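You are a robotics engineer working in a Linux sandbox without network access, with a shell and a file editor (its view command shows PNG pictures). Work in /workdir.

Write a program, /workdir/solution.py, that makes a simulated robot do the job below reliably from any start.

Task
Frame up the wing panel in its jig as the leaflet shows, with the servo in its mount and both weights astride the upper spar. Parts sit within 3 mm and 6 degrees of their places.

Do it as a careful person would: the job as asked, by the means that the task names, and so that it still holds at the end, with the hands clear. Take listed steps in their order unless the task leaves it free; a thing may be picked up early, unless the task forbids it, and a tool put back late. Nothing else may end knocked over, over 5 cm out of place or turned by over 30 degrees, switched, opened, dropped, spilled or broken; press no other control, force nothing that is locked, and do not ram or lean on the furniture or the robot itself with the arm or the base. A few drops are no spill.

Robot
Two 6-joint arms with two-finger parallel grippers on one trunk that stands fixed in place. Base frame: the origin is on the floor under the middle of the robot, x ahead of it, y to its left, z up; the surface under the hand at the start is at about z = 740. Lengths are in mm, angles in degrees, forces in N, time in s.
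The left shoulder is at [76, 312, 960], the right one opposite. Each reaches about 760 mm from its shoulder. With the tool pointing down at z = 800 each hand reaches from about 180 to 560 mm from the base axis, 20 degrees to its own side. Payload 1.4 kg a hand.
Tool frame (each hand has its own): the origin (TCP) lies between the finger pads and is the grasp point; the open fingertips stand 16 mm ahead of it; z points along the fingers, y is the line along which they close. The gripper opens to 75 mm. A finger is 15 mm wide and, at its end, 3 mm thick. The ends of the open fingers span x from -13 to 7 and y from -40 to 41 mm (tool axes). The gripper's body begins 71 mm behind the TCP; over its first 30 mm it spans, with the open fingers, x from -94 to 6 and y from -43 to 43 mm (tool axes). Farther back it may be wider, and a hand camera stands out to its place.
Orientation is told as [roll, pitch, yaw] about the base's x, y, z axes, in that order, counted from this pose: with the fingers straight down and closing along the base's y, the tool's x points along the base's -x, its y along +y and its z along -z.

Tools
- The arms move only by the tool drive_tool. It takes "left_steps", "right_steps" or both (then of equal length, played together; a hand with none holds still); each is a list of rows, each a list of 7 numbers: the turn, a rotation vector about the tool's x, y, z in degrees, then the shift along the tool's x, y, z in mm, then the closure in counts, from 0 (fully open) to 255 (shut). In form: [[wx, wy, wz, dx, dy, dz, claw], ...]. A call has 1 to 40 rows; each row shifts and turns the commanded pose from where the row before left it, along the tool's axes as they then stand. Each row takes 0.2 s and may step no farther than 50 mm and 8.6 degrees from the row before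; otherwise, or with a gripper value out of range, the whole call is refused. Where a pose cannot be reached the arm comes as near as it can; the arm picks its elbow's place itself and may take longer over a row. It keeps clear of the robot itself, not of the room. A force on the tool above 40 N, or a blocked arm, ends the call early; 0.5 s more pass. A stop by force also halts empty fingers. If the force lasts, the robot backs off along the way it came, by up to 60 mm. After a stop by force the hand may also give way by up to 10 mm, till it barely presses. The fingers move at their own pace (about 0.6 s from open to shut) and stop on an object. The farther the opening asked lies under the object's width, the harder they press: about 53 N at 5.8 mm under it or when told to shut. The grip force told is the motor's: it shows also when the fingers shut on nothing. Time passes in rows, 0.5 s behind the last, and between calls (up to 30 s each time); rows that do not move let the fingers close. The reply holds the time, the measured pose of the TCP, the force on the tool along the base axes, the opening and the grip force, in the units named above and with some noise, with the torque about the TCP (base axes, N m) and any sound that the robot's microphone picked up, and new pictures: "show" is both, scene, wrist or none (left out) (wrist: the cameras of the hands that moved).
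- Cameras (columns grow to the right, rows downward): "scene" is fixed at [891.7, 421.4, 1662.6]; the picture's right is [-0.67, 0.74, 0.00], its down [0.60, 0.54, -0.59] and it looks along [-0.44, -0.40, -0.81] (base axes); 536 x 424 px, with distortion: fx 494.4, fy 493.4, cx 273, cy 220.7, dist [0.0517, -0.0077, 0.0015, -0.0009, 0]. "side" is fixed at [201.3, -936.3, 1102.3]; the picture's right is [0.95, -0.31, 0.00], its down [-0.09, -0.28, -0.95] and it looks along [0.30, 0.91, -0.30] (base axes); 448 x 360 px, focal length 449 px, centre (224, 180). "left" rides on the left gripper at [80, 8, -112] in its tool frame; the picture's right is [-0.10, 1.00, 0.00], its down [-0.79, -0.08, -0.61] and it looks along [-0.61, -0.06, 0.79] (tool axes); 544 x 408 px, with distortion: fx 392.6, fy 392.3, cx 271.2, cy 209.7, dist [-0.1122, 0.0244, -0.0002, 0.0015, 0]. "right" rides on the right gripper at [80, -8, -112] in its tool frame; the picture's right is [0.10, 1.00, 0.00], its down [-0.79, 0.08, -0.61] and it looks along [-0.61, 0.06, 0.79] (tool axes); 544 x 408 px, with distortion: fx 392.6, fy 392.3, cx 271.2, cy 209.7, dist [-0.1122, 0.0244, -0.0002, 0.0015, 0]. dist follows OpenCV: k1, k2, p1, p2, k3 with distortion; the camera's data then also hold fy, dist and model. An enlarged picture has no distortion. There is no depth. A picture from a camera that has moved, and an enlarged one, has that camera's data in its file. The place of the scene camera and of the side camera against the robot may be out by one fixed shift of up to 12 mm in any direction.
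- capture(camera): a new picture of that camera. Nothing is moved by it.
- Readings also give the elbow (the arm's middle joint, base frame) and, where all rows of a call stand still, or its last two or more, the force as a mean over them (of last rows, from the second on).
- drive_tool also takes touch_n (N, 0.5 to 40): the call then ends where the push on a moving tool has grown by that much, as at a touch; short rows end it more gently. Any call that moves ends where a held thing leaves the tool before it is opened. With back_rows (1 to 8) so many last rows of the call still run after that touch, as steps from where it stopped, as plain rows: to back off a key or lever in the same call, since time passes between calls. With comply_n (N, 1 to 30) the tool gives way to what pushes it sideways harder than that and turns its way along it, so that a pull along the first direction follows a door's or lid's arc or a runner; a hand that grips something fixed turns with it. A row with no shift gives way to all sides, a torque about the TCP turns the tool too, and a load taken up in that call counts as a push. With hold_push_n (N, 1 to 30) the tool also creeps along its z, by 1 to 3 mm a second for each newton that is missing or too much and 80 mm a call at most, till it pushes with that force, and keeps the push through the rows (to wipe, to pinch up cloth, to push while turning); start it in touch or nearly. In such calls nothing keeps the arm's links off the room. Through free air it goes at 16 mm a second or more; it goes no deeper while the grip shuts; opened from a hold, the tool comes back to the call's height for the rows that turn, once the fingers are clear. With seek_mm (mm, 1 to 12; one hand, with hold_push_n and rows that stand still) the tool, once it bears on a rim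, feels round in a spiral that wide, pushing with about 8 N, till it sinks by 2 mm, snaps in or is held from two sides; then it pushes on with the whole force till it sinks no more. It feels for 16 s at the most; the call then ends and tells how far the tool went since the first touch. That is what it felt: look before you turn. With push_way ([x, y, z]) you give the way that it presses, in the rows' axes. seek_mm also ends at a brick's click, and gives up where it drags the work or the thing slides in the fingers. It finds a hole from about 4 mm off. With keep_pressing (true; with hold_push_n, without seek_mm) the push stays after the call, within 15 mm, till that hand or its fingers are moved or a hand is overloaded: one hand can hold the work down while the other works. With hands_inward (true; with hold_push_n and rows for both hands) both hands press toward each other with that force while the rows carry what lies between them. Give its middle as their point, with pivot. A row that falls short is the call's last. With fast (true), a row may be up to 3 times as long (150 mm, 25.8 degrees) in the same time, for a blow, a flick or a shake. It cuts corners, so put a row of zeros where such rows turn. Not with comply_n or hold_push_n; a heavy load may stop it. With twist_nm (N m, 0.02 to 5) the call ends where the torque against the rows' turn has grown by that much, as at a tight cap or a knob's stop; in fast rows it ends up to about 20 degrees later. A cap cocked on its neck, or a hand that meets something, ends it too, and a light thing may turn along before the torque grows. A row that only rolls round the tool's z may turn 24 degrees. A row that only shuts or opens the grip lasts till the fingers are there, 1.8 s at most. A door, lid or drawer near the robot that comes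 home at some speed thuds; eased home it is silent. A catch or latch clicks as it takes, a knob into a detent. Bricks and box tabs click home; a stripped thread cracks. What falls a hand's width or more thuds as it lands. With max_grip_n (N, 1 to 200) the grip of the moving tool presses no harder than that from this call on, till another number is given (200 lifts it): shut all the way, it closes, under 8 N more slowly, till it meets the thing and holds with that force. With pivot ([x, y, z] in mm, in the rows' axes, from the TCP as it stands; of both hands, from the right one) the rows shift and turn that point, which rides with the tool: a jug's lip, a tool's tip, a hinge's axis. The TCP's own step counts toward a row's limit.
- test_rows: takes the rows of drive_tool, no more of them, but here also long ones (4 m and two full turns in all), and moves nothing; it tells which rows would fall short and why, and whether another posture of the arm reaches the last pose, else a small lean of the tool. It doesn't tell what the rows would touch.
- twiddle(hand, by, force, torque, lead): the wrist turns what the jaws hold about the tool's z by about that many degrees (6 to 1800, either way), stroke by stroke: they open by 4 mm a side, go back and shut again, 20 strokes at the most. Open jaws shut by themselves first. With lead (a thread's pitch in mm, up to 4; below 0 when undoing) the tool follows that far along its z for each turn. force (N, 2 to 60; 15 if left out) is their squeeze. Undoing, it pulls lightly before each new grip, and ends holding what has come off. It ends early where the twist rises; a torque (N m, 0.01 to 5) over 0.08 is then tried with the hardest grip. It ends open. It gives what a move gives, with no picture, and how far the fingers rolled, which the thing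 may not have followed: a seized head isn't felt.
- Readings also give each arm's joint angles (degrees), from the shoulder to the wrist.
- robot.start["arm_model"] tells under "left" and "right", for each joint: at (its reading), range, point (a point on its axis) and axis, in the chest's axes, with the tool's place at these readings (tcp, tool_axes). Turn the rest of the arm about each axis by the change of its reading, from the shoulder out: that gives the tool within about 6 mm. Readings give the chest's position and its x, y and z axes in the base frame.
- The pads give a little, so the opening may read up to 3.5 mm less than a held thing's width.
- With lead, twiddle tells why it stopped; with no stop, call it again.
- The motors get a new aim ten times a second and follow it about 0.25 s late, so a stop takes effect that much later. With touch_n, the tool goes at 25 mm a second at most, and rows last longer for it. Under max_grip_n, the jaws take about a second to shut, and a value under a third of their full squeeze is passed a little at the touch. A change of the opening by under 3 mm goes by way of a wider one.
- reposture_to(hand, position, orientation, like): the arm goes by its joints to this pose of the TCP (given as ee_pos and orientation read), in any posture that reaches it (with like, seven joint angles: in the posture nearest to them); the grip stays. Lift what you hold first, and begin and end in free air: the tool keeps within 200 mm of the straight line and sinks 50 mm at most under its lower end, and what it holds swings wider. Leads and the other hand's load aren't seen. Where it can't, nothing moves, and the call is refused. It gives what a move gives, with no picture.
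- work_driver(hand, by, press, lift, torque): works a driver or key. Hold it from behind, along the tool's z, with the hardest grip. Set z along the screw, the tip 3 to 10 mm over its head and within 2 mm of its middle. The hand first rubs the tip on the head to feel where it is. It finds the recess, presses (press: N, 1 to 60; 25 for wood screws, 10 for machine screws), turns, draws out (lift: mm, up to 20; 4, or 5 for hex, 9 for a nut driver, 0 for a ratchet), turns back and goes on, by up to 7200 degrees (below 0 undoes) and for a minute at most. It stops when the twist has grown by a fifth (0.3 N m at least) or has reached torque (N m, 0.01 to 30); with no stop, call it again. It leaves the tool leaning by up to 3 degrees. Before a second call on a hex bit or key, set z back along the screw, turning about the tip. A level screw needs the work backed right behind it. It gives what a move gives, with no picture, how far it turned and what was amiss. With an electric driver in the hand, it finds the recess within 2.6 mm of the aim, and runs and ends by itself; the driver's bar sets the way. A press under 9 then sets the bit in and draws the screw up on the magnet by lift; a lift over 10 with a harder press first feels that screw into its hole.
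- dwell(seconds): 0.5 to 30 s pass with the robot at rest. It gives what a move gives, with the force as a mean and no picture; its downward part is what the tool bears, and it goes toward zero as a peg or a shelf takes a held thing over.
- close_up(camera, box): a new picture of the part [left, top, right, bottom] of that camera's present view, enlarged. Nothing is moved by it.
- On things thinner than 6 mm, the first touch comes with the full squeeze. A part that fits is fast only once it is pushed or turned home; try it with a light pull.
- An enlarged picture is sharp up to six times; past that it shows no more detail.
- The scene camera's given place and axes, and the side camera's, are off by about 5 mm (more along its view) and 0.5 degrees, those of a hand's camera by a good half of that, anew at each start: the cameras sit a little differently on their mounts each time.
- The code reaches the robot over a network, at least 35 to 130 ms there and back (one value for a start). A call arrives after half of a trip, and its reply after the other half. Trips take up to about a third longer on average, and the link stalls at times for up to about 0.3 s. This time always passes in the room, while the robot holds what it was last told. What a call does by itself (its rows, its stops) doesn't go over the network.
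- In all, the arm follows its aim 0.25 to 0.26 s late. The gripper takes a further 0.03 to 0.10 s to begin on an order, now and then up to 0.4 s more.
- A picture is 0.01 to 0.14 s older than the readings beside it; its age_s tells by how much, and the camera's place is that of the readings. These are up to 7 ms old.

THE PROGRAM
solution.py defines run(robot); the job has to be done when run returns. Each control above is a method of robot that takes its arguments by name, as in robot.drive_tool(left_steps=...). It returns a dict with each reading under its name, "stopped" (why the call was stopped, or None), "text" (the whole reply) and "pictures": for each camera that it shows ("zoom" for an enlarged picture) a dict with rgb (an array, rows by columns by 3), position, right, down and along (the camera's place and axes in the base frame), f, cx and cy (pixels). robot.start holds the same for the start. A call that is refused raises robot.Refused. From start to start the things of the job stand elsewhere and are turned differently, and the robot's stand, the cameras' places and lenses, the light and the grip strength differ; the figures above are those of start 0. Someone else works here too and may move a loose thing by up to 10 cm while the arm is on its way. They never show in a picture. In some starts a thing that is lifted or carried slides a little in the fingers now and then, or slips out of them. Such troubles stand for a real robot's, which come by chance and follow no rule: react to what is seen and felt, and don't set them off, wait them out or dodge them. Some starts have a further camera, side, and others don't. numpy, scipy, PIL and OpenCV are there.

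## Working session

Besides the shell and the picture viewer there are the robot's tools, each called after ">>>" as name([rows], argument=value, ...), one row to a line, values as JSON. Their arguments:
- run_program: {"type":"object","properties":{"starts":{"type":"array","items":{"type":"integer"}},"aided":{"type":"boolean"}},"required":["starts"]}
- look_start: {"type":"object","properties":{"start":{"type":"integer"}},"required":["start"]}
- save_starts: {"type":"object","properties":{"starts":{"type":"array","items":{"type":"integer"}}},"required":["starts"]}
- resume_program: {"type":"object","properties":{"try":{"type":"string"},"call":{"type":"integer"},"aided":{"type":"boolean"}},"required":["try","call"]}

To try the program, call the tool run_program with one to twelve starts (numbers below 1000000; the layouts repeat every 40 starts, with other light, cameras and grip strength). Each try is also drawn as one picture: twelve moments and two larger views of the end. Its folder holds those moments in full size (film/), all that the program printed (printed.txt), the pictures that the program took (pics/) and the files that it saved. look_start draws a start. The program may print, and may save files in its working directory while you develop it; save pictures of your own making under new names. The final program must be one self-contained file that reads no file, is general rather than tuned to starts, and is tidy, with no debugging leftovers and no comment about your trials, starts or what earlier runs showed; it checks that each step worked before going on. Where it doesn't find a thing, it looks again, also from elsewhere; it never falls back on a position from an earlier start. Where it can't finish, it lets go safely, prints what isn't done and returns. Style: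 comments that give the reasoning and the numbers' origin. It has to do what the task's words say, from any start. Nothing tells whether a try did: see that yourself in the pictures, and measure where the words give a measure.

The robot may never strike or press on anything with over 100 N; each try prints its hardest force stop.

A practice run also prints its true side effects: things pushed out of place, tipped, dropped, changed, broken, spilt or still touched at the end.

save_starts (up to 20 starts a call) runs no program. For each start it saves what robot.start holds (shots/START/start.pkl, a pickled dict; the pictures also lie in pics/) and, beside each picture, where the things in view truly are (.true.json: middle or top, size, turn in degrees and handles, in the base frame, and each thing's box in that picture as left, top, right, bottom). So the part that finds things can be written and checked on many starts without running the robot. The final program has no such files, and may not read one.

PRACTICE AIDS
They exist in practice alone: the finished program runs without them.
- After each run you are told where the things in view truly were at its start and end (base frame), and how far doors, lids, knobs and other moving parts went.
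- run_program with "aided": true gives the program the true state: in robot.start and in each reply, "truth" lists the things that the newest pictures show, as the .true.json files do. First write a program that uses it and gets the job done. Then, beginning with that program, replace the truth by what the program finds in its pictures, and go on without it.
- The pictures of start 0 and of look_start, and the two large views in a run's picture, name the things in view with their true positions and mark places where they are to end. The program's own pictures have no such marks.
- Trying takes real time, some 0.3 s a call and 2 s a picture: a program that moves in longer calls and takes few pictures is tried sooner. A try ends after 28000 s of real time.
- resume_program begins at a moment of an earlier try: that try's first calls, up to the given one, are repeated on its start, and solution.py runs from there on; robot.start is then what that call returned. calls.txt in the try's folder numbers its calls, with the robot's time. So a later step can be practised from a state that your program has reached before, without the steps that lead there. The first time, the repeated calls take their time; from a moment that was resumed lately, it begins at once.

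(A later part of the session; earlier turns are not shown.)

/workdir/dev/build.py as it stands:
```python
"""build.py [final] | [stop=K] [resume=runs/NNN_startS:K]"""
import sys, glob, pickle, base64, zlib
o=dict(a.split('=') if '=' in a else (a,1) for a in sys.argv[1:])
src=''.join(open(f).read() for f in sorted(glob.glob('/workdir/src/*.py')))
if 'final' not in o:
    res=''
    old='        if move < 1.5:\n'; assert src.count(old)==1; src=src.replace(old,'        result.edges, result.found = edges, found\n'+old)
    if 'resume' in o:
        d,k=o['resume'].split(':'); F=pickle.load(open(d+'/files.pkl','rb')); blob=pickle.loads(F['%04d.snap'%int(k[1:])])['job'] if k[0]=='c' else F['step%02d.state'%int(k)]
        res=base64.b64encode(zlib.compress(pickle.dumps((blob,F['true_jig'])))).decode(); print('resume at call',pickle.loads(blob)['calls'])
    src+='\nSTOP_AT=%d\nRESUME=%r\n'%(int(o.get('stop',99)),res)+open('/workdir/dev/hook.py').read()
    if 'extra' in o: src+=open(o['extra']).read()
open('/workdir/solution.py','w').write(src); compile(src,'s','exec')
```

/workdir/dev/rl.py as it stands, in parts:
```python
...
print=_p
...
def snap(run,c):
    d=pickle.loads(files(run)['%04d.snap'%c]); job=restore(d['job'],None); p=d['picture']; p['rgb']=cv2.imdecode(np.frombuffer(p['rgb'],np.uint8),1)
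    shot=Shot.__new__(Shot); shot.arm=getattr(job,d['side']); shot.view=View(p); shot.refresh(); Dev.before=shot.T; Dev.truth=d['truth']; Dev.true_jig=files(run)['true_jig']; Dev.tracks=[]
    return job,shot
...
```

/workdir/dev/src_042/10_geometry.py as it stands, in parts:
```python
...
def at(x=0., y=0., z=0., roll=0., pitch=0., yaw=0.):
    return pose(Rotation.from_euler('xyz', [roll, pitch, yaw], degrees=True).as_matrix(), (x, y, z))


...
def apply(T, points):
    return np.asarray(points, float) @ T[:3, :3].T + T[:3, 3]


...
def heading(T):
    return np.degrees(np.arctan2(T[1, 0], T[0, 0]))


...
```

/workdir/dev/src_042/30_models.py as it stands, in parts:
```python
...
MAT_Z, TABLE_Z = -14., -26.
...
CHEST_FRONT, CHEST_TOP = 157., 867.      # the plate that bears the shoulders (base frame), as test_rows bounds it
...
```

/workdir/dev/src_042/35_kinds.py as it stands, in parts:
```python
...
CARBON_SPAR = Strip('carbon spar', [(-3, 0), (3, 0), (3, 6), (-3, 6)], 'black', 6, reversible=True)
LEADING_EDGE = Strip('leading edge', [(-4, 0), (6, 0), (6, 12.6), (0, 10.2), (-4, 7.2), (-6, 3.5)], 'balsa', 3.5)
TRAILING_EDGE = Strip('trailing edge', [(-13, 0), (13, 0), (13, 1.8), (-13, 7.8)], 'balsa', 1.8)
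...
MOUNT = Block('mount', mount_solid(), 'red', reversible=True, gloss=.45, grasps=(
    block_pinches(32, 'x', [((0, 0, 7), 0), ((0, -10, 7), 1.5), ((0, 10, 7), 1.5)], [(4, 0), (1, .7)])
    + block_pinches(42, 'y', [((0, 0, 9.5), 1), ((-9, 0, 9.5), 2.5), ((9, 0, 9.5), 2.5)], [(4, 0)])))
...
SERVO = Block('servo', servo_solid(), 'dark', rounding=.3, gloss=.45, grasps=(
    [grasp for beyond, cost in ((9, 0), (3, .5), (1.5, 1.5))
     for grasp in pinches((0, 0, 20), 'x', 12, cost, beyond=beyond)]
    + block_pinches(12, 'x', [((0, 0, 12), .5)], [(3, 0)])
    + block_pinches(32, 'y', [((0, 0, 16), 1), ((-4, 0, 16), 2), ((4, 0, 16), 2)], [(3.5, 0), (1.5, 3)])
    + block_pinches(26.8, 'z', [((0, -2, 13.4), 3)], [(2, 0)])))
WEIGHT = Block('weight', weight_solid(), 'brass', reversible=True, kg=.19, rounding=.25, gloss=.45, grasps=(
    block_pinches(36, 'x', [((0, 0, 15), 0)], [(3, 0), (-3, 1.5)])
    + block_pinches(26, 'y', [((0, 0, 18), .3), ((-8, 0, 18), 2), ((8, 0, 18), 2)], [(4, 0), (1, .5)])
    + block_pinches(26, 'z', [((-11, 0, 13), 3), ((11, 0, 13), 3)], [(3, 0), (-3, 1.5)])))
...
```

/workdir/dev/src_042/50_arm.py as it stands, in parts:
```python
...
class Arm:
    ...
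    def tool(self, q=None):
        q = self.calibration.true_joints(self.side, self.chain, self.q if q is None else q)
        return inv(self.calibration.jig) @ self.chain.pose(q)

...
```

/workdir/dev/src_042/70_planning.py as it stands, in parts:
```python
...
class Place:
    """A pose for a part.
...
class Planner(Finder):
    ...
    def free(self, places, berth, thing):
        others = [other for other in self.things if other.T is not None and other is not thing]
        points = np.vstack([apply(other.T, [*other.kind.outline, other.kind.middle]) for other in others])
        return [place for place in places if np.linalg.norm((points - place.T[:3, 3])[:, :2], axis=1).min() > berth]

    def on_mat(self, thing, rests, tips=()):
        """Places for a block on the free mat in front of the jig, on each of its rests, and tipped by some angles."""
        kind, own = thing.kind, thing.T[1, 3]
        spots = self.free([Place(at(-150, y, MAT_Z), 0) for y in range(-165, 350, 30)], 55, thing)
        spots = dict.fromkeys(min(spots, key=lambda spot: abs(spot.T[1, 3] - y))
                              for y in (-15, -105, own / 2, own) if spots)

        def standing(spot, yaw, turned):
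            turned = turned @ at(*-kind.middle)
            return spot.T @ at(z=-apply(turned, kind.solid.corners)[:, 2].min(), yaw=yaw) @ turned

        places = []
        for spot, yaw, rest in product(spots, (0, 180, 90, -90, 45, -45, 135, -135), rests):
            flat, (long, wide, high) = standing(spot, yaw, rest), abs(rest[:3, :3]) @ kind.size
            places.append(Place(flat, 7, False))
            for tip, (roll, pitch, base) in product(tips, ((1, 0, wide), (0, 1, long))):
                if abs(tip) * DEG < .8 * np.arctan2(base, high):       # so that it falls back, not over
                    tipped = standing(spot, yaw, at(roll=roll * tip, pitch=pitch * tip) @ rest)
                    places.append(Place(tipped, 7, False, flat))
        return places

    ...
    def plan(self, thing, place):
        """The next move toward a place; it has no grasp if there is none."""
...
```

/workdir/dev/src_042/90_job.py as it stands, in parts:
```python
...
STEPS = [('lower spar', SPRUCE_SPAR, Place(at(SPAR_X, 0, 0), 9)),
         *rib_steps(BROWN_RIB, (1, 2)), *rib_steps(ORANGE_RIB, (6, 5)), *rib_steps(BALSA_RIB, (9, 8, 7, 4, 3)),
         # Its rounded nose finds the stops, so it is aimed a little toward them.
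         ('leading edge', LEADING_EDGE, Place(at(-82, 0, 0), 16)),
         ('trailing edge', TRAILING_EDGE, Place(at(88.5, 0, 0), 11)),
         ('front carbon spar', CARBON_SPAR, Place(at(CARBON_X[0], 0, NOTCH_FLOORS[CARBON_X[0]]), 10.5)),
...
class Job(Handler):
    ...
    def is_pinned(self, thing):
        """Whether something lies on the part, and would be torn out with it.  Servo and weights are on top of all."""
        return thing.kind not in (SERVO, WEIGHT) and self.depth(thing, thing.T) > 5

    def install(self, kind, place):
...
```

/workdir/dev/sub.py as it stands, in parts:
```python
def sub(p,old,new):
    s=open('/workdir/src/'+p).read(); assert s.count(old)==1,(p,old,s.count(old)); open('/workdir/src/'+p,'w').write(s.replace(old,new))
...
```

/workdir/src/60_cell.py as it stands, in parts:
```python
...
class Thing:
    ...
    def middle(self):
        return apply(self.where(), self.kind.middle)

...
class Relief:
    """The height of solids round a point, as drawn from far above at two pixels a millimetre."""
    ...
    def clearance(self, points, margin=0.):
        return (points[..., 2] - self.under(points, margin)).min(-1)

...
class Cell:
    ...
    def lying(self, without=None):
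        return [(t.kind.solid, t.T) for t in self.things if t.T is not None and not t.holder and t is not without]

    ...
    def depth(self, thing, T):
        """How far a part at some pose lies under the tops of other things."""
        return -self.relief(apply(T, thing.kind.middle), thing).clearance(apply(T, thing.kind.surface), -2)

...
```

```bash
cd /workdir; for d in runs/043_start*; do echo $d $(stat -c %y $d/pics/$(ls -tr $d/pics | head -1) | cut -c12-19) $(stat -c %y $d/film.png | cut -c12-19) $(ls $d/pics | grep -c png); done; uptime; tail -22 runs/043_start310/calls.txt | cut -c1-170; ls runs/043_start310/pics | tail -16; grep -n "def depth" -A4 src/60_cell.py; grep -n "depth(\|is_pinned" src/*.py
```

```text
runs/043_start300 00:00:00 00:00:00 310
runs/043_start301 00:00:00 00:00:00 251
runs/043_start302 00:00:00 00:00:00 289
runs/043_start303 00:00:00 00:00:00 285
runs/043_start304 00:00:00 00:00:00 248
runs/043_start305 00:00:00 00:00:00 389
runs/043_start306 00:00:00 00:00:00 351
runs/043_start307 00:00:00 00:00:00 425
runs/043_start308 00:00:00 00:00:00 250
runs/043_start309 00:00:00 00:00:00 355
runs/043_start310 00:00:00 00:00:00 133
runs/043_start311 00:00:00 00:00:00 255
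 09:42:29 up 20:41,  0 users,  load average: 0.02, 0.20, 0.35
246 502.2 s drive_tool
247 507.6 s drive_tool
248 507.7 s close_up
249 507.9 s close_up
250 510.1 s drive_tool
251 510.1 s close_up
252 512.2 s drive_tool
253 514.4 s drive_tool
254 514.5 s close_up
255 516.4 s drive_tool
256 518.4 s drive_tool
257 522.2 s drive_tool
258 522.3 s close_up
259 522.5 s close_up
260 528.6 s drive_tool
261 528.7 s close_up
262 528.9 s close_up
263 530.9 s drive_tool
264 532.7 s drive_tool
265 539.4 s drive_tool
266 539.5 s close_up
267 548.1 s drive_tool
288_zoom.json
288_zoom.png
290_zoom.json
290_zoom.png
293_zoom.json
293_zoom.png
297_zoom.json
297_zoom.png
298_zoom.json
298_zoom.png
301_zoom.json
301_zoom.png
302_zoom.json
302_zoom.png
306_zoom.json
306_zoom.png
138:    def depth(self, thing, T):
139-        """How far a part at some pose lies under the tops of other things."""
140-        return -self.relief(apply(T, thing.kind.middle), thing).clearance(apply(T, thing.kind.surface), -2)
141-
142-    def backdrop(self, shot, without=None, camera=None):
src/60_cell.py:138:    def depth(self, thing, T):
src/60_cell.py:303:            if likelier(sighting, other) is other and self.depth(thing, shot.T @ other.T) < 2.5:
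src/90_job.py:69:            if gap(thing.T, place.T)[0] < 10 and self.is_pinned(thing):
src/90_job.py:115:    def is_pinned(self, thing):
src/90_job.py:117:        return thing.kind not in (SERVO, WEIGHT) and self.depth(thing, thing.T) > 5
src/90_job.py:144:        if not self.is_pinned(thing):
```

View /workdir/runs/043_start310/film.png

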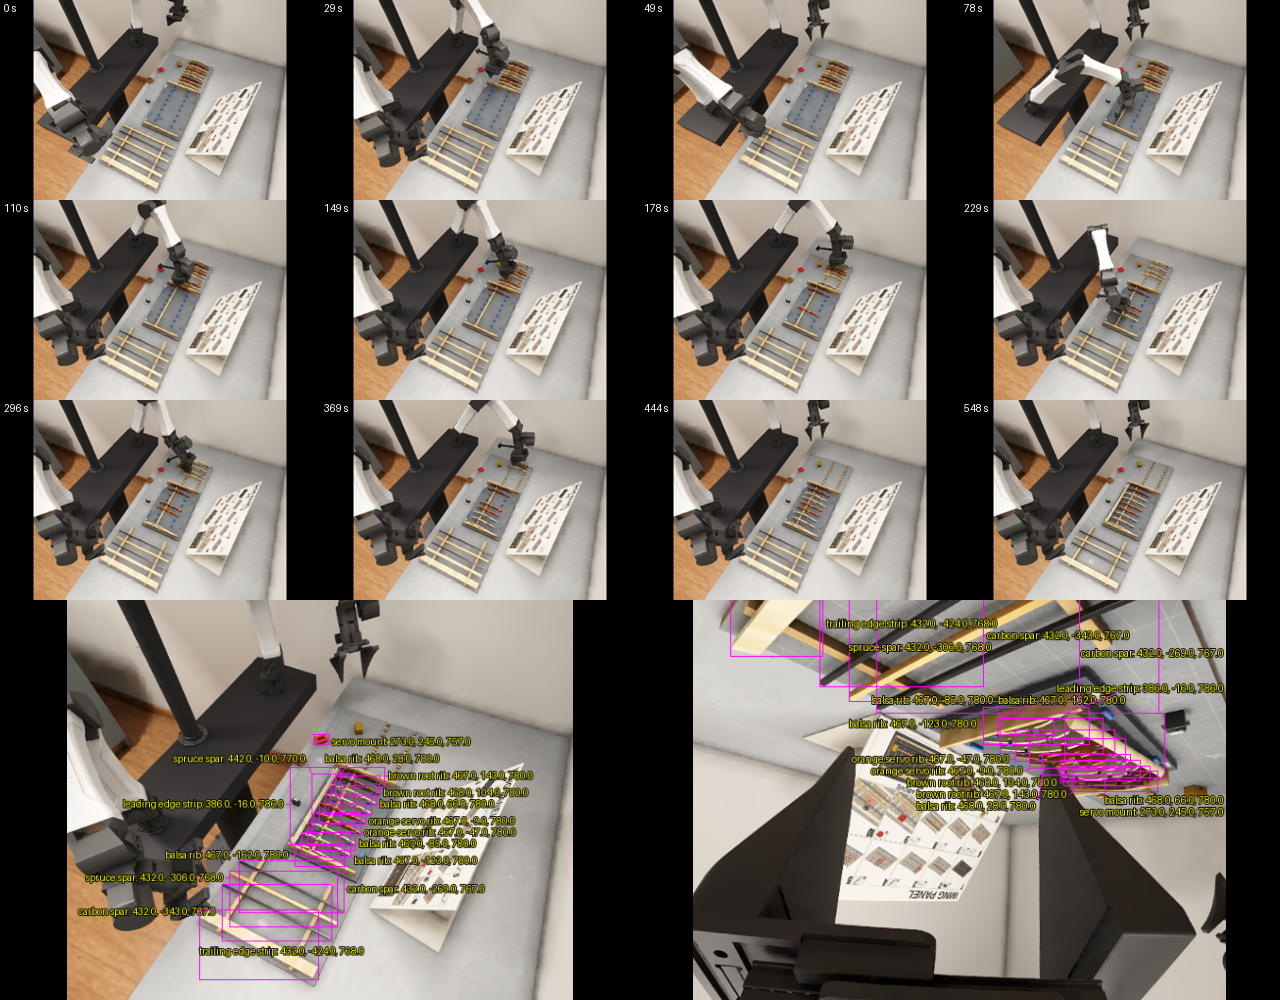

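View /workdir/runs/043_start305/film.png

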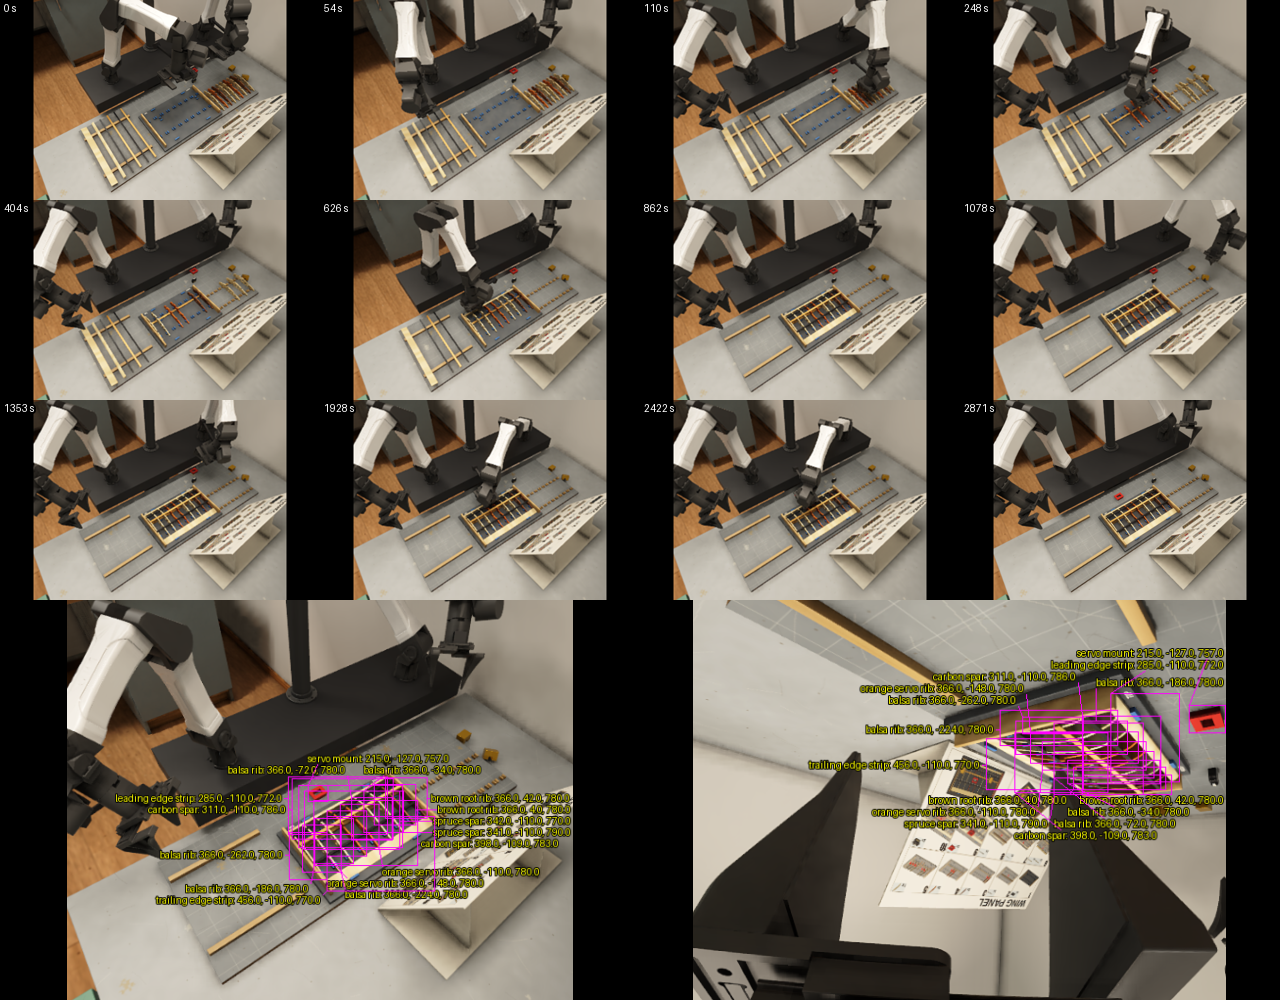

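```bash
cd /workdir && cat src/50_arm.py
```

```text
# ======================================================================================
# Moving.  Friction acts joint by joint, so the arms are steered in joint space.
# ======================================================================================

SAFE_Z = 60.                             # 15 mm over the tallest thing in the finished panel
# x, y, z and yaw of the idle hand, best first.  The later ones serve where the jig stands close to the robot.
PARKING = (-150, 400, 170, 43), (-110, 400, 170, 45), (-70, 380, 150, 48), (-150, 370, 170, 35)


class Trouble(Exception):
    """A step did not go as planned."""


class Missing(Trouble):
    """A step cannot be done, so trying again is no use."""


class Unreachable(Trouble):
    """A pose is out of reach; nothing has moved."""


def chest_gap(tool):
    """How far a hand with this pose in the base frame stays from the robot's chest."""
    x, _, z = apply(tool, HAND_OUTLINE).T
    return np.maximum(x - CHEST_FRONT, z - CHEST_TOP).min()


def over_leaflet(points):
    """The least height of points over the leaflet, which leans back on its stand behind the jig."""
    x, y, z = points.T
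    return np.where(abs(y) < 250, z - TABLE_Z - 2.4 * (x - 185), 1e3).min()


def row_between(A, B, share=1.):
    """Turn (degrees) and shift for a share of the way between two poses, as finely as the robot takes them."""
    step = to_twist(inv(A) @ B) * share
    return [*(step[:3] / DEG).round(2).tolist(), *step[3:].round(1).tolist()]


class Arm:
    """One arm.  Poses given to it are true poses of the tool in the jig's frame."""

    LAG = np.array([.12, .5, .25, .25, .2, .12])   # degrees by which friction makes a joint trail its aim
    STIFFNESS = np.array([80., 80., 80., 10., 10., 10.]) * DEG      # N m a degree, from pressing on the bench

    def __init__(self, robot, side, calibration):
        start = robot.start
        self.robot, self.side, self.calibration = robot, side, calibration
        self.sign = 1 if side == 'left' else -1      # of y on this arm's side
        self.chain = Chain(start['arm_model'][side], np.array([0., 0., start['chest position'][2]]).round())
        self.q = np.array(start[side + '_joint angles'])[JOINTS]
        self.aim = self.note(start)        # the commanded pose, from which the next row steps
        self.aimed, self.astray = self.q.copy(), False      # the aim's joints, and whether the aim is only a guess
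        self.leads = np.array([-self.LAG, self.LAG])      # of the aim over each joint, falling and rising
        self.lens = start['pictures'][side]
        self.mount = inv(self.aim) @ View(self.lens).told
        self.claw, self.load, self.move, self.parked = 0, None, None, False

    def note(self, reply):
        read = at(*reply[self.side + '_ee_pos'], *reply[self.side + '_orientation']) @ pose(TOOL_DOWN)
        q = self.chain.solve(read, np.array(reply[self.side + '_joint angles'])[JOINTS])[0]
        self.calibration.drift(self.side, abs(q - self.q).max())
        self.q, self.opening, self.squeeze = q, reply[self.side + '_gripper_width'], reply[self.side + '_grip_force']
        self.force = np.linalg.norm(reply[self.side + '_ft_force'])
        return read

    def tool(self, q=None):
        q = self.calibration.true_joints(self.side, self.chain, self.q if q is None else q)
        return inv(self.calibration.jig) @ self.chain.pose(q)

    def camera_mount(self):
        return self.mount @ from_twist(self.calibration.part(self.side, Calibration.MOUNT))

    def joints_for(self, T, near=None):
        """The readings at which the tool truly has this pose, or None if it is out of reach."""
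        q, miss = self.chain.solve(self.calibration.jig @ T, near)
        if miss > .2:
            return None
        reading = q
        for _ in range(2):
            reading = reading + q - self.calibration.true_joints(self.side, self.chain, reading)
        return reading

    def ease(self, T):
        """Degrees to spare at this pose, with 2.5 mm from the robot's chest counting as one.

        It is below zero if the pose is out of reach, or by the wall, the leaflet or the parked arm.
        """
        in_base, points = self.calibration.jig @ T, apply(T, BODY_POINTS)
        barred = (np.linalg.norm(in_base[:3, 3] - self.chain.points[1]) > 740 or points[:, 1].max() > TABLE_Y[1] - 15
                  or over_leaflet(points) < 0 or T[1, 3] * self.sign < -250)
        q = None if barred else self.joints_for(T)
        if q is None:
            return -9.
        return min(self.chain.ease(q), chest_gap(in_base) / 2.5, chest_gap(self.chain.pose(q)) / 2.5)

    def outline(self):
        """Points on the hand and on its load, in the tool's frame."""
        return np.vstack([HAND_OUTLINE] + ([apply(self.load.T, self.load.kind.outline)] if self.load else []))

    def headroom(self, T):
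        """By how much the hand and its load pass over the work, the robot's chest and the leaflet."""
        points = apply(T, self.outline())
        x, _, z = apply(self.calibration.jig, points).T
        over_chest = np.where(x < CHEST_FRONT + 12, z - CHEST_TOP - 40, 1e3)
        return min(points[:, 2].min() - SAFE_Z, over_chest.min(), over_leaflet(points))

    def lift(self, T):
        """How far the pose must be lifted for travelling."""
        return max(0, -self.headroom(T))

    def outward(self, point):
        """The level direction from the shoulder to a point."""
        way = (point - apply(inv(self.calibration.jig), self.chain.points[0])) * (1, 1, 0)
        return way / np.linalg.norm(way)

    def raised(self, T):
        """The pose at the height of travel.  The wrist bends less far up there, so the tool may have to lean out."""
        axis = np.cross(self.outward(T[:3, 3]), UP)
        for lean in range(0, 31, 3):
            leaning = swung(T, T[:3, 3], axis * lean * DEG)
            leaning = shifted(leaning, self.lift(leaning) * UP)
            if self.joints_for(leaning) is not None:
                return leaning
        raise Unreachable(f'the {self.side} arm cannot reach {T[:3, 3].round()}')

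    def play(self, aims, claw=None, **options):
        """Drives through joint aims, one row each; claw: one count, or one for each aim."""
        self.parked, rows = False, []
        for q, self.claw in zip(aims, np.broadcast_to(self.claw if claw is None else claw, len(aims))):
            T = self.chain.pose(q)
            distance, angle = gap(self.aim, T)
            for left in range(int(max(distance / 48, angle / 8)) + 1, 0, -1):      # a row's limits
                row = row_between(self.aim, T, 1 / left)
                self.aim = self.aim @ pose(turn(np.array(row[:3]) * DEG), row[3:])
                rows.append(row + [int(self.claw)])
        self.aimed = np.array(aims[-1])
        for first in range(0, len(rows), 40):
            reply = self.robot.drive_tool(**{self.side + '_steps': rows[first:first + 40]}, **options)
            self.note(reply)
            if reply['stopped'] or 'out of reach' in reply['text']:
                self.forget_aim(astray=not reply['stopped'])
                raise Trouble(f'the {self.side} arm stopped short: {reply["stopped"] or "out of reach"}')

    def forget_aim(self, astray):
        """What the robot has not played is lost from its command.  After a stop that is the measured pose."""
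        self.aimed, self.aim, self.astray = self.q.copy(), self.chain.pose(self.q), self.astray or astray

    def renew_aim(self):
        """In free air: sends the arm to its aim outright, so that the robot's command is known again."""
        orientation = Rotation.from_matrix(self.aim[:3, :3] @ TOOL_DOWN).as_euler('xyz', degrees=True)
        with suppress(self.robot.Refused):
            self.note(self.robot.reposture_to(hand=self.side, position=self.aim[:3, 3].tolist(),
                                              orientation=orientation.tolist(),
                                              like=np.insert(self.aimed, 2, 0).tolist()))
            self.astray = False

    def by_body(self, q):
        return chest_gap(self.chain.pose(q)) < 50 or self.chain.fold_gap(q) < 12

    def try_out(self, aims):
        """Asks the robot whether it would play these aims in full."""
        poses = [self.aim] + [self.chain.pose(q) for q in aims[::-1][::len(aims) // 40 + 1][::-1]]
        rows = [row_between(A, B) + [int(self.claw)] for A, B in zip(poses, poses[1:])]
        if 'hand would fall short' in self.robot.test_rows(**{self.side + '_steps': rows})['text']:
            raise Unreachable(f'the {self.side} arm would come too near the robot itself')

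    def strain(self, q, force):
        """Degrees by which the aims must lie beyond the joints to bear the load and push with a force (N).

        The wrist is far softer than the arm, so merely aiming deeper would also push sideways.
        """
        T, J = self.chain.jacobian(q)
        force = force + UP * 9.81 * (self.load.kind.kg if self.load else 0)
        return force @ T[:3, :3] @ (J[3:] - cross_matrix(FINGERTIP[:3, 3]) @ J[:3]) / DEG / 1e3 / self.STIFFNESS

    def follow(self, path, claw=None, free=True, forces=None):
        """Plays a path with each joint's aim led by its friction lag; in free air it learns these leads."""
        aims, where, turned = [], self.q.copy(), self.q.copy()
        lead, sense = np.clip(self.aimed - self.q - self.strain(self.q, 0), *self.leads), np.zeros(6)
        for q, force in zip(path, np.zeros(len(path)) if forces is None else forces):
            moves = abs(q - where) > .05
            turned = np.where(moves & (np.sign(q - where) != sense), where, turned)
            sense, where = np.where(moves, np.sign(q - where), sense), np.where(moves, q, where)
            lead = np.choose(sense.astype(int) + 1, (self.leads[0], lead, self.leads[1]))
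            aims.append(where + lead + self.strain(q, force))
        if free and self.by_body(aims[-1]):
            self.try_out(aims)
        self.play(aims, claw)
        if free and self.load is not None and self.load.kind.kg:       # a weight swings on for a second
            self.play(aims[-1:] * 3)
        # Friction leaves the tool 5 mm short, and more in stiff joints, where it also shows in the force.
        if free and gap(self.chain.pose(where), self.chain.pose(self.q))[0] > 8 + .4 * min(self.force, 10):
            if self.force < 7:             # with nothing in the way, the robot has held it back
                self.forget_aim(astray=True)
            raise Trouble(f'the {self.side} arm was held up')
        if free and not self.astray:       # a stop scatters by 0.15 degrees, so each one counts for a fifth
            miss = np.clip(where - self.q, -.5, .5) * (abs(where - turned) > .3)
            self.leads += miss * np.where(np.array([[-1], [1]]) == sense, .2, .07)
            self.leads.sort(0)

    def line(self, start, T, pace):
        """Joints from the start joints along a straight line to a pose; pace: mm a row."""
        A, path = self.tool(start), [start]
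        twist, rows = to_twist(inv(A) @ T), int(gap(A, T)[0] / pace) + 1
        for share in np.arange(1, rows + 1) / rows:
            path.append(self.joints_for(A @ from_twist(twist * share), path[-1]))
            if path[-1] is None:
                raise Unreachable(f'the {self.side} arm cannot reach {T[:3, 3].round()}')
        return path[1:]

    def crossing(self, start, goal, pace):
        """Joints for the way between two raised postures.

        The tool turns as the joints do, which keeps them in range.  Its point goes in a straight line, but
        under an arch where the hand or its load needs one, and in a bow where the arm would fold too tightly.
        """
        A, B = self.tool(start), self.tool(goal)
        distance, angle = gap(A, B)
        rows = int(np.ceil(max(distance / pace, max(angle, abs(goal - start).max()) / 5) * 1.5 + .5))
        shares = .5 - .5 * np.cos(np.pi * np.arange(1, rows) / rows)
        joints, paths = [start + (goal - start) * share for share in shares], []
        enough = min(8, self.chain.fold_gap(start) - 1, self.chain.fold_gap(goal) - 1)
        for bow in 0, 40, 80, 120:
            aside = bow * self.outward((A + B)[:3, 3] / 2)
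            poses = [pose(self.tool(q)[:3, :3], A[:3, 3] + (B - A)[:3, 3] * share + aside * np.sin(np.pi * share))
                     for q, share in zip(joints, shares)]
            lifts = [self.lift(T) for T in poses]
            arch = [max(lift - 15 * abs(i - k) for k, lift in enumerate(lifts)) for i in range(len(lifts))]
            on_line = [self.joints_for(shifted(T, UP * lift), q) for T, lift, q in zip(poses, arch, joints)]
            path = [q if found is None else found for q, found in zip(joints, on_line)] + [goal]
            paths.append((min(map(self.chain.fold_gap, path)), path))
            if paths[-1][0] > enough:
                break
        return max(paths, key=lambda item: item[0])[1]

    def way_up(self):
        """Joints for the way to the height of travel.  It begins gently, out of a clip or from between parts."""
        here = self.tool()
        path = self.line(self.q, shifted(here, min(self.lift(here), 12) * UP), 3)
        if self.lift(here) <= 12:
            return path
        # The chest overhangs the bench, and its place against the jig is known to 12 mm only.
        x, _, z = apply(self.calibration.jig @ here, self.outline()).T
        out = CHEST_FRONT + 25 - x[z < CHEST_TOP].min(initial=1e3)
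        if out > 0:
            here = shifted(here, (out, 0, 20))
            path += self.line(path[-1], here, 4)
        return path + self.line(path[-1], self.raised(here), 12)

    def travel(self, T, opening=None):
        """Straight up, across, and straight down to the pose."""
        top, path = self.joints_for(self.raised(T)), self.way_up()
        clear = len(path)                  # the fingers change their opening only from here on
        path += self.crossing(path[-1], top, 40 if self.load is None else 30)
        across = len(path)
        path += self.line(top, shifted(T, 4 * UP), 10) if self.lift(T) > 4 else []
        path += self.line(path[-1], T, 2.1)
        claws = [self.claw] * clear + [self.claw_for(opening)] * (len(path) - clear)
        # Near the body the way down is tried out first, with the fingers set and the command known.
        if self.astray or len(path) > across + 1 and any(map(self.by_body, path)):
            self.follow(path[:across], claws[:across])
            if self.astray:
                self.renew_aim()
            path, claws = path[across:], claws[across:]
        self.follow(path, claws)

    def slide(self, T, pace=3., opening=None, free=True):
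        """A short, straight and slow move."""
        self.follow(self.line(self.q, T, pace), self.claw_for(opening), free)

    def back_off(self):
        self.follow(self.route([shifted(self.tool(), 15 * UP), shifted(self.tool(), 30 * UP)], 4))

    def route(self, poses, pace):
        """Joints along straight lines through poses."""
        path = [self.q]
        for T in poses:
            path += self.line(path[-1], T, pace)
        return path[1:]

    def claw_for(self, opening):
        """The gripper's counts for an opening, as measured; None keeps it as it is."""
        if opening is None:
            return self.claw
        return int(round(np.interp(opening, (0, 12.3, 28, 51.1, 75), (255, 215, 160, 80, 0))))

    def rest(self, claw, **options):
        """Moves the fingers only.  With each aim in the middle of its friction band, the hand does not creep."""
        self.play([self.q + self.leads.mean(0)] * 3, claw, **options)

    def grip(self, newtons):
        for _ in range(2):                 # the first touch on a thin part is hard, and may stop the fingers
            with suppress(Trouble):
                return self.rest(255, max_grip_n=newtons)

    def release(self, opening):
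        self.load = None
        self.rest(self.claw_for(opening))
        if self.opening > opening + 2:     # the fingers swing wide at first, and may be late in coming back
            self.rest(self.claw)
        if self.opening > opening + 2 and self.squeeze > 3:      # on their way back they have shut on a clip
            self.rest(self.claw_for(self.opening + 6))

    def park(self):
        """Out of the other arm's way, with the camera looking between the open fingers at the jig from the side."""
        if not self.parked:
            poses = [at(x, y * self.sign, z, 0, -40, -yaw * self.sign) @ pose(TOOL_DOWN) for x, y, z, yaw in PARKING]
            self.travel(max(poses, key=lambda T: min(self.ease(T), 5)), 75 if self.load is None else None)
            self.parked = True
```

```bash
cd /workdir && cp -r src dev/src_043 && cat > dev/t11.py <<'E'
exec(open('/workdir/dev/rl.py').read())
job,shot=snap('042_start252',583)
print('pinned',[(t.kind.name[:7],bool(job.is_pinned(t))) for t in job.things])
le=[t for t in job.things if t.kind is LEADING_EDGE][0]
for t in job.things:
    if not isinstance(t.kind,Rib) and t is not le: t.T=None; t.placed=False
le.placed=False
for T in (at(-81,-6,4,roll=-1), at(-81,-6,8,roll=-3), at(-81,-6,14,roll=-4.7,yaw=1)):
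    le.T=T; m=job.plan(le,STEPS[10][2]); print('LE',job.is_pinned(le),m.cost,m.arm and m.arm.side,m.grasp and m.grasp.tool[:3,3], m.grasp and m.place.T[:3,3])
job,shot=snap('042_start265',423)
print(job.calibration.jig[:3,3],[(t.kind.name,t.T is not None and t.T[:3,3].round()) for t in job.things if isinstance(t.kind,Block)])
mount=[t for t in job.things if t.kind is MOUNT][0]
place=[p for n,k,p in STEPS if k is MOUNT][0]
for dx in (0,6,12):
  job.calibration.jig[0,3]+=6*(dx>0)
  for start in (at(-194,260,MAT_Z,yaw=2),at(-191,41,MAT_Z,yaw=-74)):
    mount.T=start; out=[]
    for i in range(4):
        m=job.plan(mount,place)
        if m.grasp is None: out.append(None); break
        out.append((m.arm.side,round(m.cost,1),m.grasp.width,m.place.T[:3,3].round().tolist()))
        if m.place.guided: break
        mount.T=m.place.T if m.place.tipped is None else m.place.tipped
    print(dx,out)
E
time python3 dev/t11.py; cat > /tmp/e3.py <<'E'
exec(open('/workdir/dev/sub.py').read())
sub('90_job.py', '''        """Whether something lies on the part, and would be torn out with it.  Servo and weights are on top of all."""
        return thing.kind not in (SERVO, WEIGHT) and self.depth(thing, thing.T) > 5
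''', '''        """Whether other parts lie on the part, and would be torn out with it.  On some kinds nothing ever lies."""
        if thing.kind in (LEADING_EDGE, TRAILING_EDGE, CARBON_SPAR, SERVO, WEIGHT):
            return False
        return Relief(self.lying(thing), thing.middle()).clearance(apply(thing.T, thing.kind.surface), -2) < -5
''')
sub('70_planning.py', '''        spots = dict.fromkeys(min(spots, key=lambda spot: abs(spot.T[1, 3] - y))
                              for y in (-15, -105, own / 2, own) if spots)
''', '''        # Within 85 mm of the chest the robot lets no arm far across its middle, so a part changes hands there.
        ahead, aside = self.calibration.jig[:2, 3]
        wanted = (-15, -105, own / 2, own) if ahead - 150 > CHEST_FRONT + 85 else (-aside, own)
        spots = dict.fromkeys(min(spots, key=lambda spot: abs(spot.T[1, 3] - y)) for y in wanted if spots)
''')
E
python3 /tmp/e3.py; time python3 dev/t11.py
```

```text
pinned [('balsa r', True), ('orange ', True), ('brown r', True), ('balsa r', True), ('balsa r', True), ('orange ', True), ('balsa r', True), ('brown r', True), ('balsa r', True), ('spruce ', True), ('carbon ', False), ('spruce ', True), ('carbon ', False), ('leading', False), ('trailin', False), ('mount', True), ('servo', False), ('weight', False), ('weight', False)]
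LE True 6.130455969906568 right [ -0.  -20.5  17.2] [-82.   0.   0.]
LE True 4.639810771524109 right [ -0.  -20.5  17.2] [-82.   0.   0.]
LE False 4.647194117766964 right [ -0.  -20.5  17.2] [-82.   0.   0.]
[ 355.48 -109.01  764.6 ] [('mount', False), ('servo', False), ('weight', False), ('weight', False)]
0 [('left', np.float64(9.2), 42, [-150.0, -15.0, -14.0]), ('right', np.float64(3.6), 42, [-150.0, -105.0, -14.0]), ('right', np.float64(3.6), 42, [-150.0, -15.0, -14.0]), ('right', np.float64(3.6), 42, [-150.0, -105.0, -14.0])]
0 [None]
6 [('left', np.float64(6.3), 42, [-150.0, -15.0, -14.0]), ('right', np.float64(3.6), 42, [-150.0, -105.0, -14.0]), ('right', np.float64(3.6), 42, [-150.0, -15.0, -14.0]), ('right', np.float64(3.6), 42, [-150.0, -105.0, -14.0])]
6 [('left', np.float64(7.1), 32, [-150.0, 45.0, -14.0]), ('right', np.float64(8.9), 32, [5.0, -19.0, 10.0])]
12 [('left', np.float64(6.0), 42, [-150.0, 135.0, -14.0]), ('left', np.float64(14.3), 32, [5.0, -19.0, 10.0])]
12 [('left', np.float64(6.0), 32, [-150.0, 45.0, -14.0]), ('right', np.float64(9.0), 32, [5.0, -19.0, 10.0])]
pinned [('balsa r', True), ('orange ', True), ('brown r', True), ('balsa r', True), ('balsa r', True), ('orange ', True), ('balsa r', True), ('brown r', True), ('balsa r', True), ('spruce ', True), ('carbon ', False), ('spruce ', True), ('carbon ', False), ('leading', False), ('trailin', False), ('mount', True), ('servo', False), ('weight', False), ('weight', False)]
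LE False 6.130455969906568 right [ -0.  -20.5  17.2] [-82.   0.   0.]
LE False 4.639810771524109 right [ -0.  -20.5  17.2] [-82.   0.   0.]
LE False 4.647194117766964 right [ -0.  -20.5  17.2] [-82.   0.   0.]
[ 355.48 -109.01  764.6 ] [('mount', False), ('servo', False), ('weight', False), ('weight', False)]
0 [('left', np.float64(9.2), 42, [-150.0, 105.0, -14.0]), ('left', np.float64(5.6), 42, [-152.0, 105.0, -9.0]), ('left', np.float64(5.6), 42, [-152.0, 105.0, -9.0]), ('left', np.float64(5.6), 42, [-152.0, 105.0, -9.0])]
0 [None]
6 [('left', np.float64(6.4), 42, [-150.0, 105.0, -14.0]), ('left', np.float64(5.6), 42, [-152.0, 105.0, -9.0]), ('left', np.float64(5.6), 42, [-152.0, 105.0, -9.0]), ('left', np.float64(5.6), 42, [-152.0, 105.0, -9.0])]
6 [('left', np.float64(7.1), 32, [-150.0, 45.0, -14.0]), ('right', np.float64(8.9), 32, [5.0, -19.0, 10.0])]
12 [('left', np.float64(6.0), 42, [-150.0, 105.0, -14.0]), ('left', np.float64(14.2), 32, [5.0, -19.0, 10.0])]
12 [('left', np.float64(6.0), 32, [-150.0, 105.0, -14.0]), ('right', np.float64(8.9), 32, [5.0, -19.0, 10.0])]
real	3m27.143s
user	3m18.470s
sys	0m0.703s

real	1m36.294s
user	1m34.778s
sys	0m0.294s
```

```bash
cd /workdir && cat > /tmp/e4.py <<'E'
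exec(open('/workdir/dev/sub.py').read())
s=open('/workdir/src/70_planning.py').read()
a=s.index('        """Places for a block on the free mat in front of the jig'); b=s.index('        def standing(')
s=s[:a]+'''        """Places for a block on the free mat, on each of its rests, and tipped by some angles."""
        kind, own = thing.kind, thing.T[1, 3]
        x, ys, wanted = -150, range(-165, 350, 30), (-15, -105, own / 2, own)      # in front of the jig
        if self.calibration.jig[0, 3] + x < CHEST_FRONT + 85:      # no hand can turn there, so use the emptied racks
            x, ys, wanted = -70, (-295, -235, 235, 295), (-235, 235)
        spots = self.free([Place(at(x, y, MAT_Z), 0) for y in ys], 55, thing)
        spots = dict.fromkeys(min(spots, key=lambda spot: abs(spot.T[1, 3] - y)) for y in wanted if spots)

'''+s[b:]
open('/workdir/src/70_planning.py','w').write(s)
E
python3 /tmp/e4.py; cat > dev/t12.py <<'E'
exec(open('/workdir/dev/rl.py').read())
job,shot=snap('042_start265',423)
job.calibration.jig[0,3]+=float(sys.argv[1])
for kind,start in ((MOUNT,at(-194,260,MAT_Z,yaw=2)),(MOUNT,at(-191,41,MAT_Z,yaw=-74)),(SERVO,at(-170,150,MAT_Z,yaw=30)),(WEIGHT,at(-150,380,MAT_Z,yaw=50))):
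    thing=[t for t in job.things if t.kind is kind][0]; place=[p for n,k,p in STEPS if k is kind][-1]
    thing.T=start; out=[]
    for i in range(3):
        m=job.plan(thing,place)
        if m.grasp is None: out.append(None); break
        out.append((m.arm.side,round(float(m.cost),1),m.grasp.width,m.place.T[:3,3].round().tolist(),round(heading(m.place.T))))
        if m.place.guided: break
        thing.T=m.place.T if m.place.tipped is None else m.place.tipped
    thing.T=place.T; print(sys.argv[1],kind.name,out,flush=True)
E
(OMP_NUM_THREADS=1 timeout 70 python3 dev/t12.py 3 & OMP_NUM_THREADS=1 timeout 70 python3 dev/t12.py 14; wait); awk 'length>120' src/*.py
```

```text
14 mount [('left', 4.4, 42, [-70.0, 235.0, -14.0], 0), ('right', 4.2, 32, [5.0, -19.0, 10.0], 0)]
14 mount [('right', 5.0, 32, [-70.0, -235.0, -14.0], 0), ('right', 4.0, 32, [5.0, -19.0, 10.0], 180)]
3 mount [('left', 6.6, 42, [-70.0, 235.0, -14.0], 0), ('right', 4.2, 32, [5.0, -19.0, 10.0], 0)]
14 servo [('right', 3.5, 32, [-70.0, -235.0, -14.0], 0), ('right', 2.3, 12, [5.0, -19.0, 6.0], 0)]
14 weight [('left', 1.9, 36, [-70.0, 235.0, -14.0], 0), ('right', 1.1, 36, [-25.0, -133.0, 18.0], 0)]
3 mount [('right', 7.7, 32, [-70.0, -235.0, -14.0], 180), ('right', 4.0, 32, [5.0, -19.0, 10.0], 0)]
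3 servo [('right', 5.8, 32, [-70.0, -235.0, -14.0], 0), ('right', 2.3, 12, [5.0, -19.0, 6.0], 0)]
3 weight [('left', 2.8, 36, [-70.0, 235.0, -14.0], 0), ('right', 1.1, 36, [-25.0, -133.0, 18.0], 0)]
```

```bash
cd /workdir && python3 dev/build.py final && python3 -c "import solution" && cp solution.py dev/final_044.py && diff dev/final_043.py solution.py
```

```text
2041c2041
<         """Places for a block on the free mat in front of the jig, on each of its rests, and tipped by some angles."""
---
>         """Places for a block on the free mat, on each of its rests, and tipped by some angles."""
2043,2045c2043,2047
<         spots = self.free([Place(at(-150, y, MAT_Z), 0) for y in range(-165, 350, 30)], 55, thing)
<         spots = dict.fromkeys(min(spots, key=lambda spot: abs(spot.T[1, 3] - y))
<                               for y in (-15, -105, own / 2, own) if spots)
---
>         x, ys, wanted = -150, range(-165, 350, 30), (-15, -105, own / 2, own)      # in front of the jig
>         if self.calibration.jig[0, 3] + x < CHEST_FRONT + 85:      # no hand can turn there, so use the emptied racks
>             x, ys, wanted = -70, (-295, -235, 235, 295), (-235, 235)
>         spots = self.free([Place(at(x, y, MAT_Z), 0) for y in ys], 55, thing)
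>         spots = dict.fromkeys(min(spots, key=lambda spot: abs(spot.T[1, 3] - y)) for y in wanted if spots)
2403,2404c2405,2408
<         """Whether something lies on the part, and would be torn out with it.  Servo and weights are on top of all."""
<         return thing.kind not in (SERVO, WEIGHT) and self.depth(thing, thing.T) > 5
---
>         """Whether other parts lie on the part, and would be torn out with it.  On some kinds nothing ever lies."""
>         if thing.kind in (LEADING_EDGE, TRAILING_EDGE, CARBON_SPAR, SERVO, WEIGHT):
>             return False
>         return Relief(self.lying(thing), thing.middle()).clearance(apply(thing.T, thing.kind.surface), -2) < -5
```

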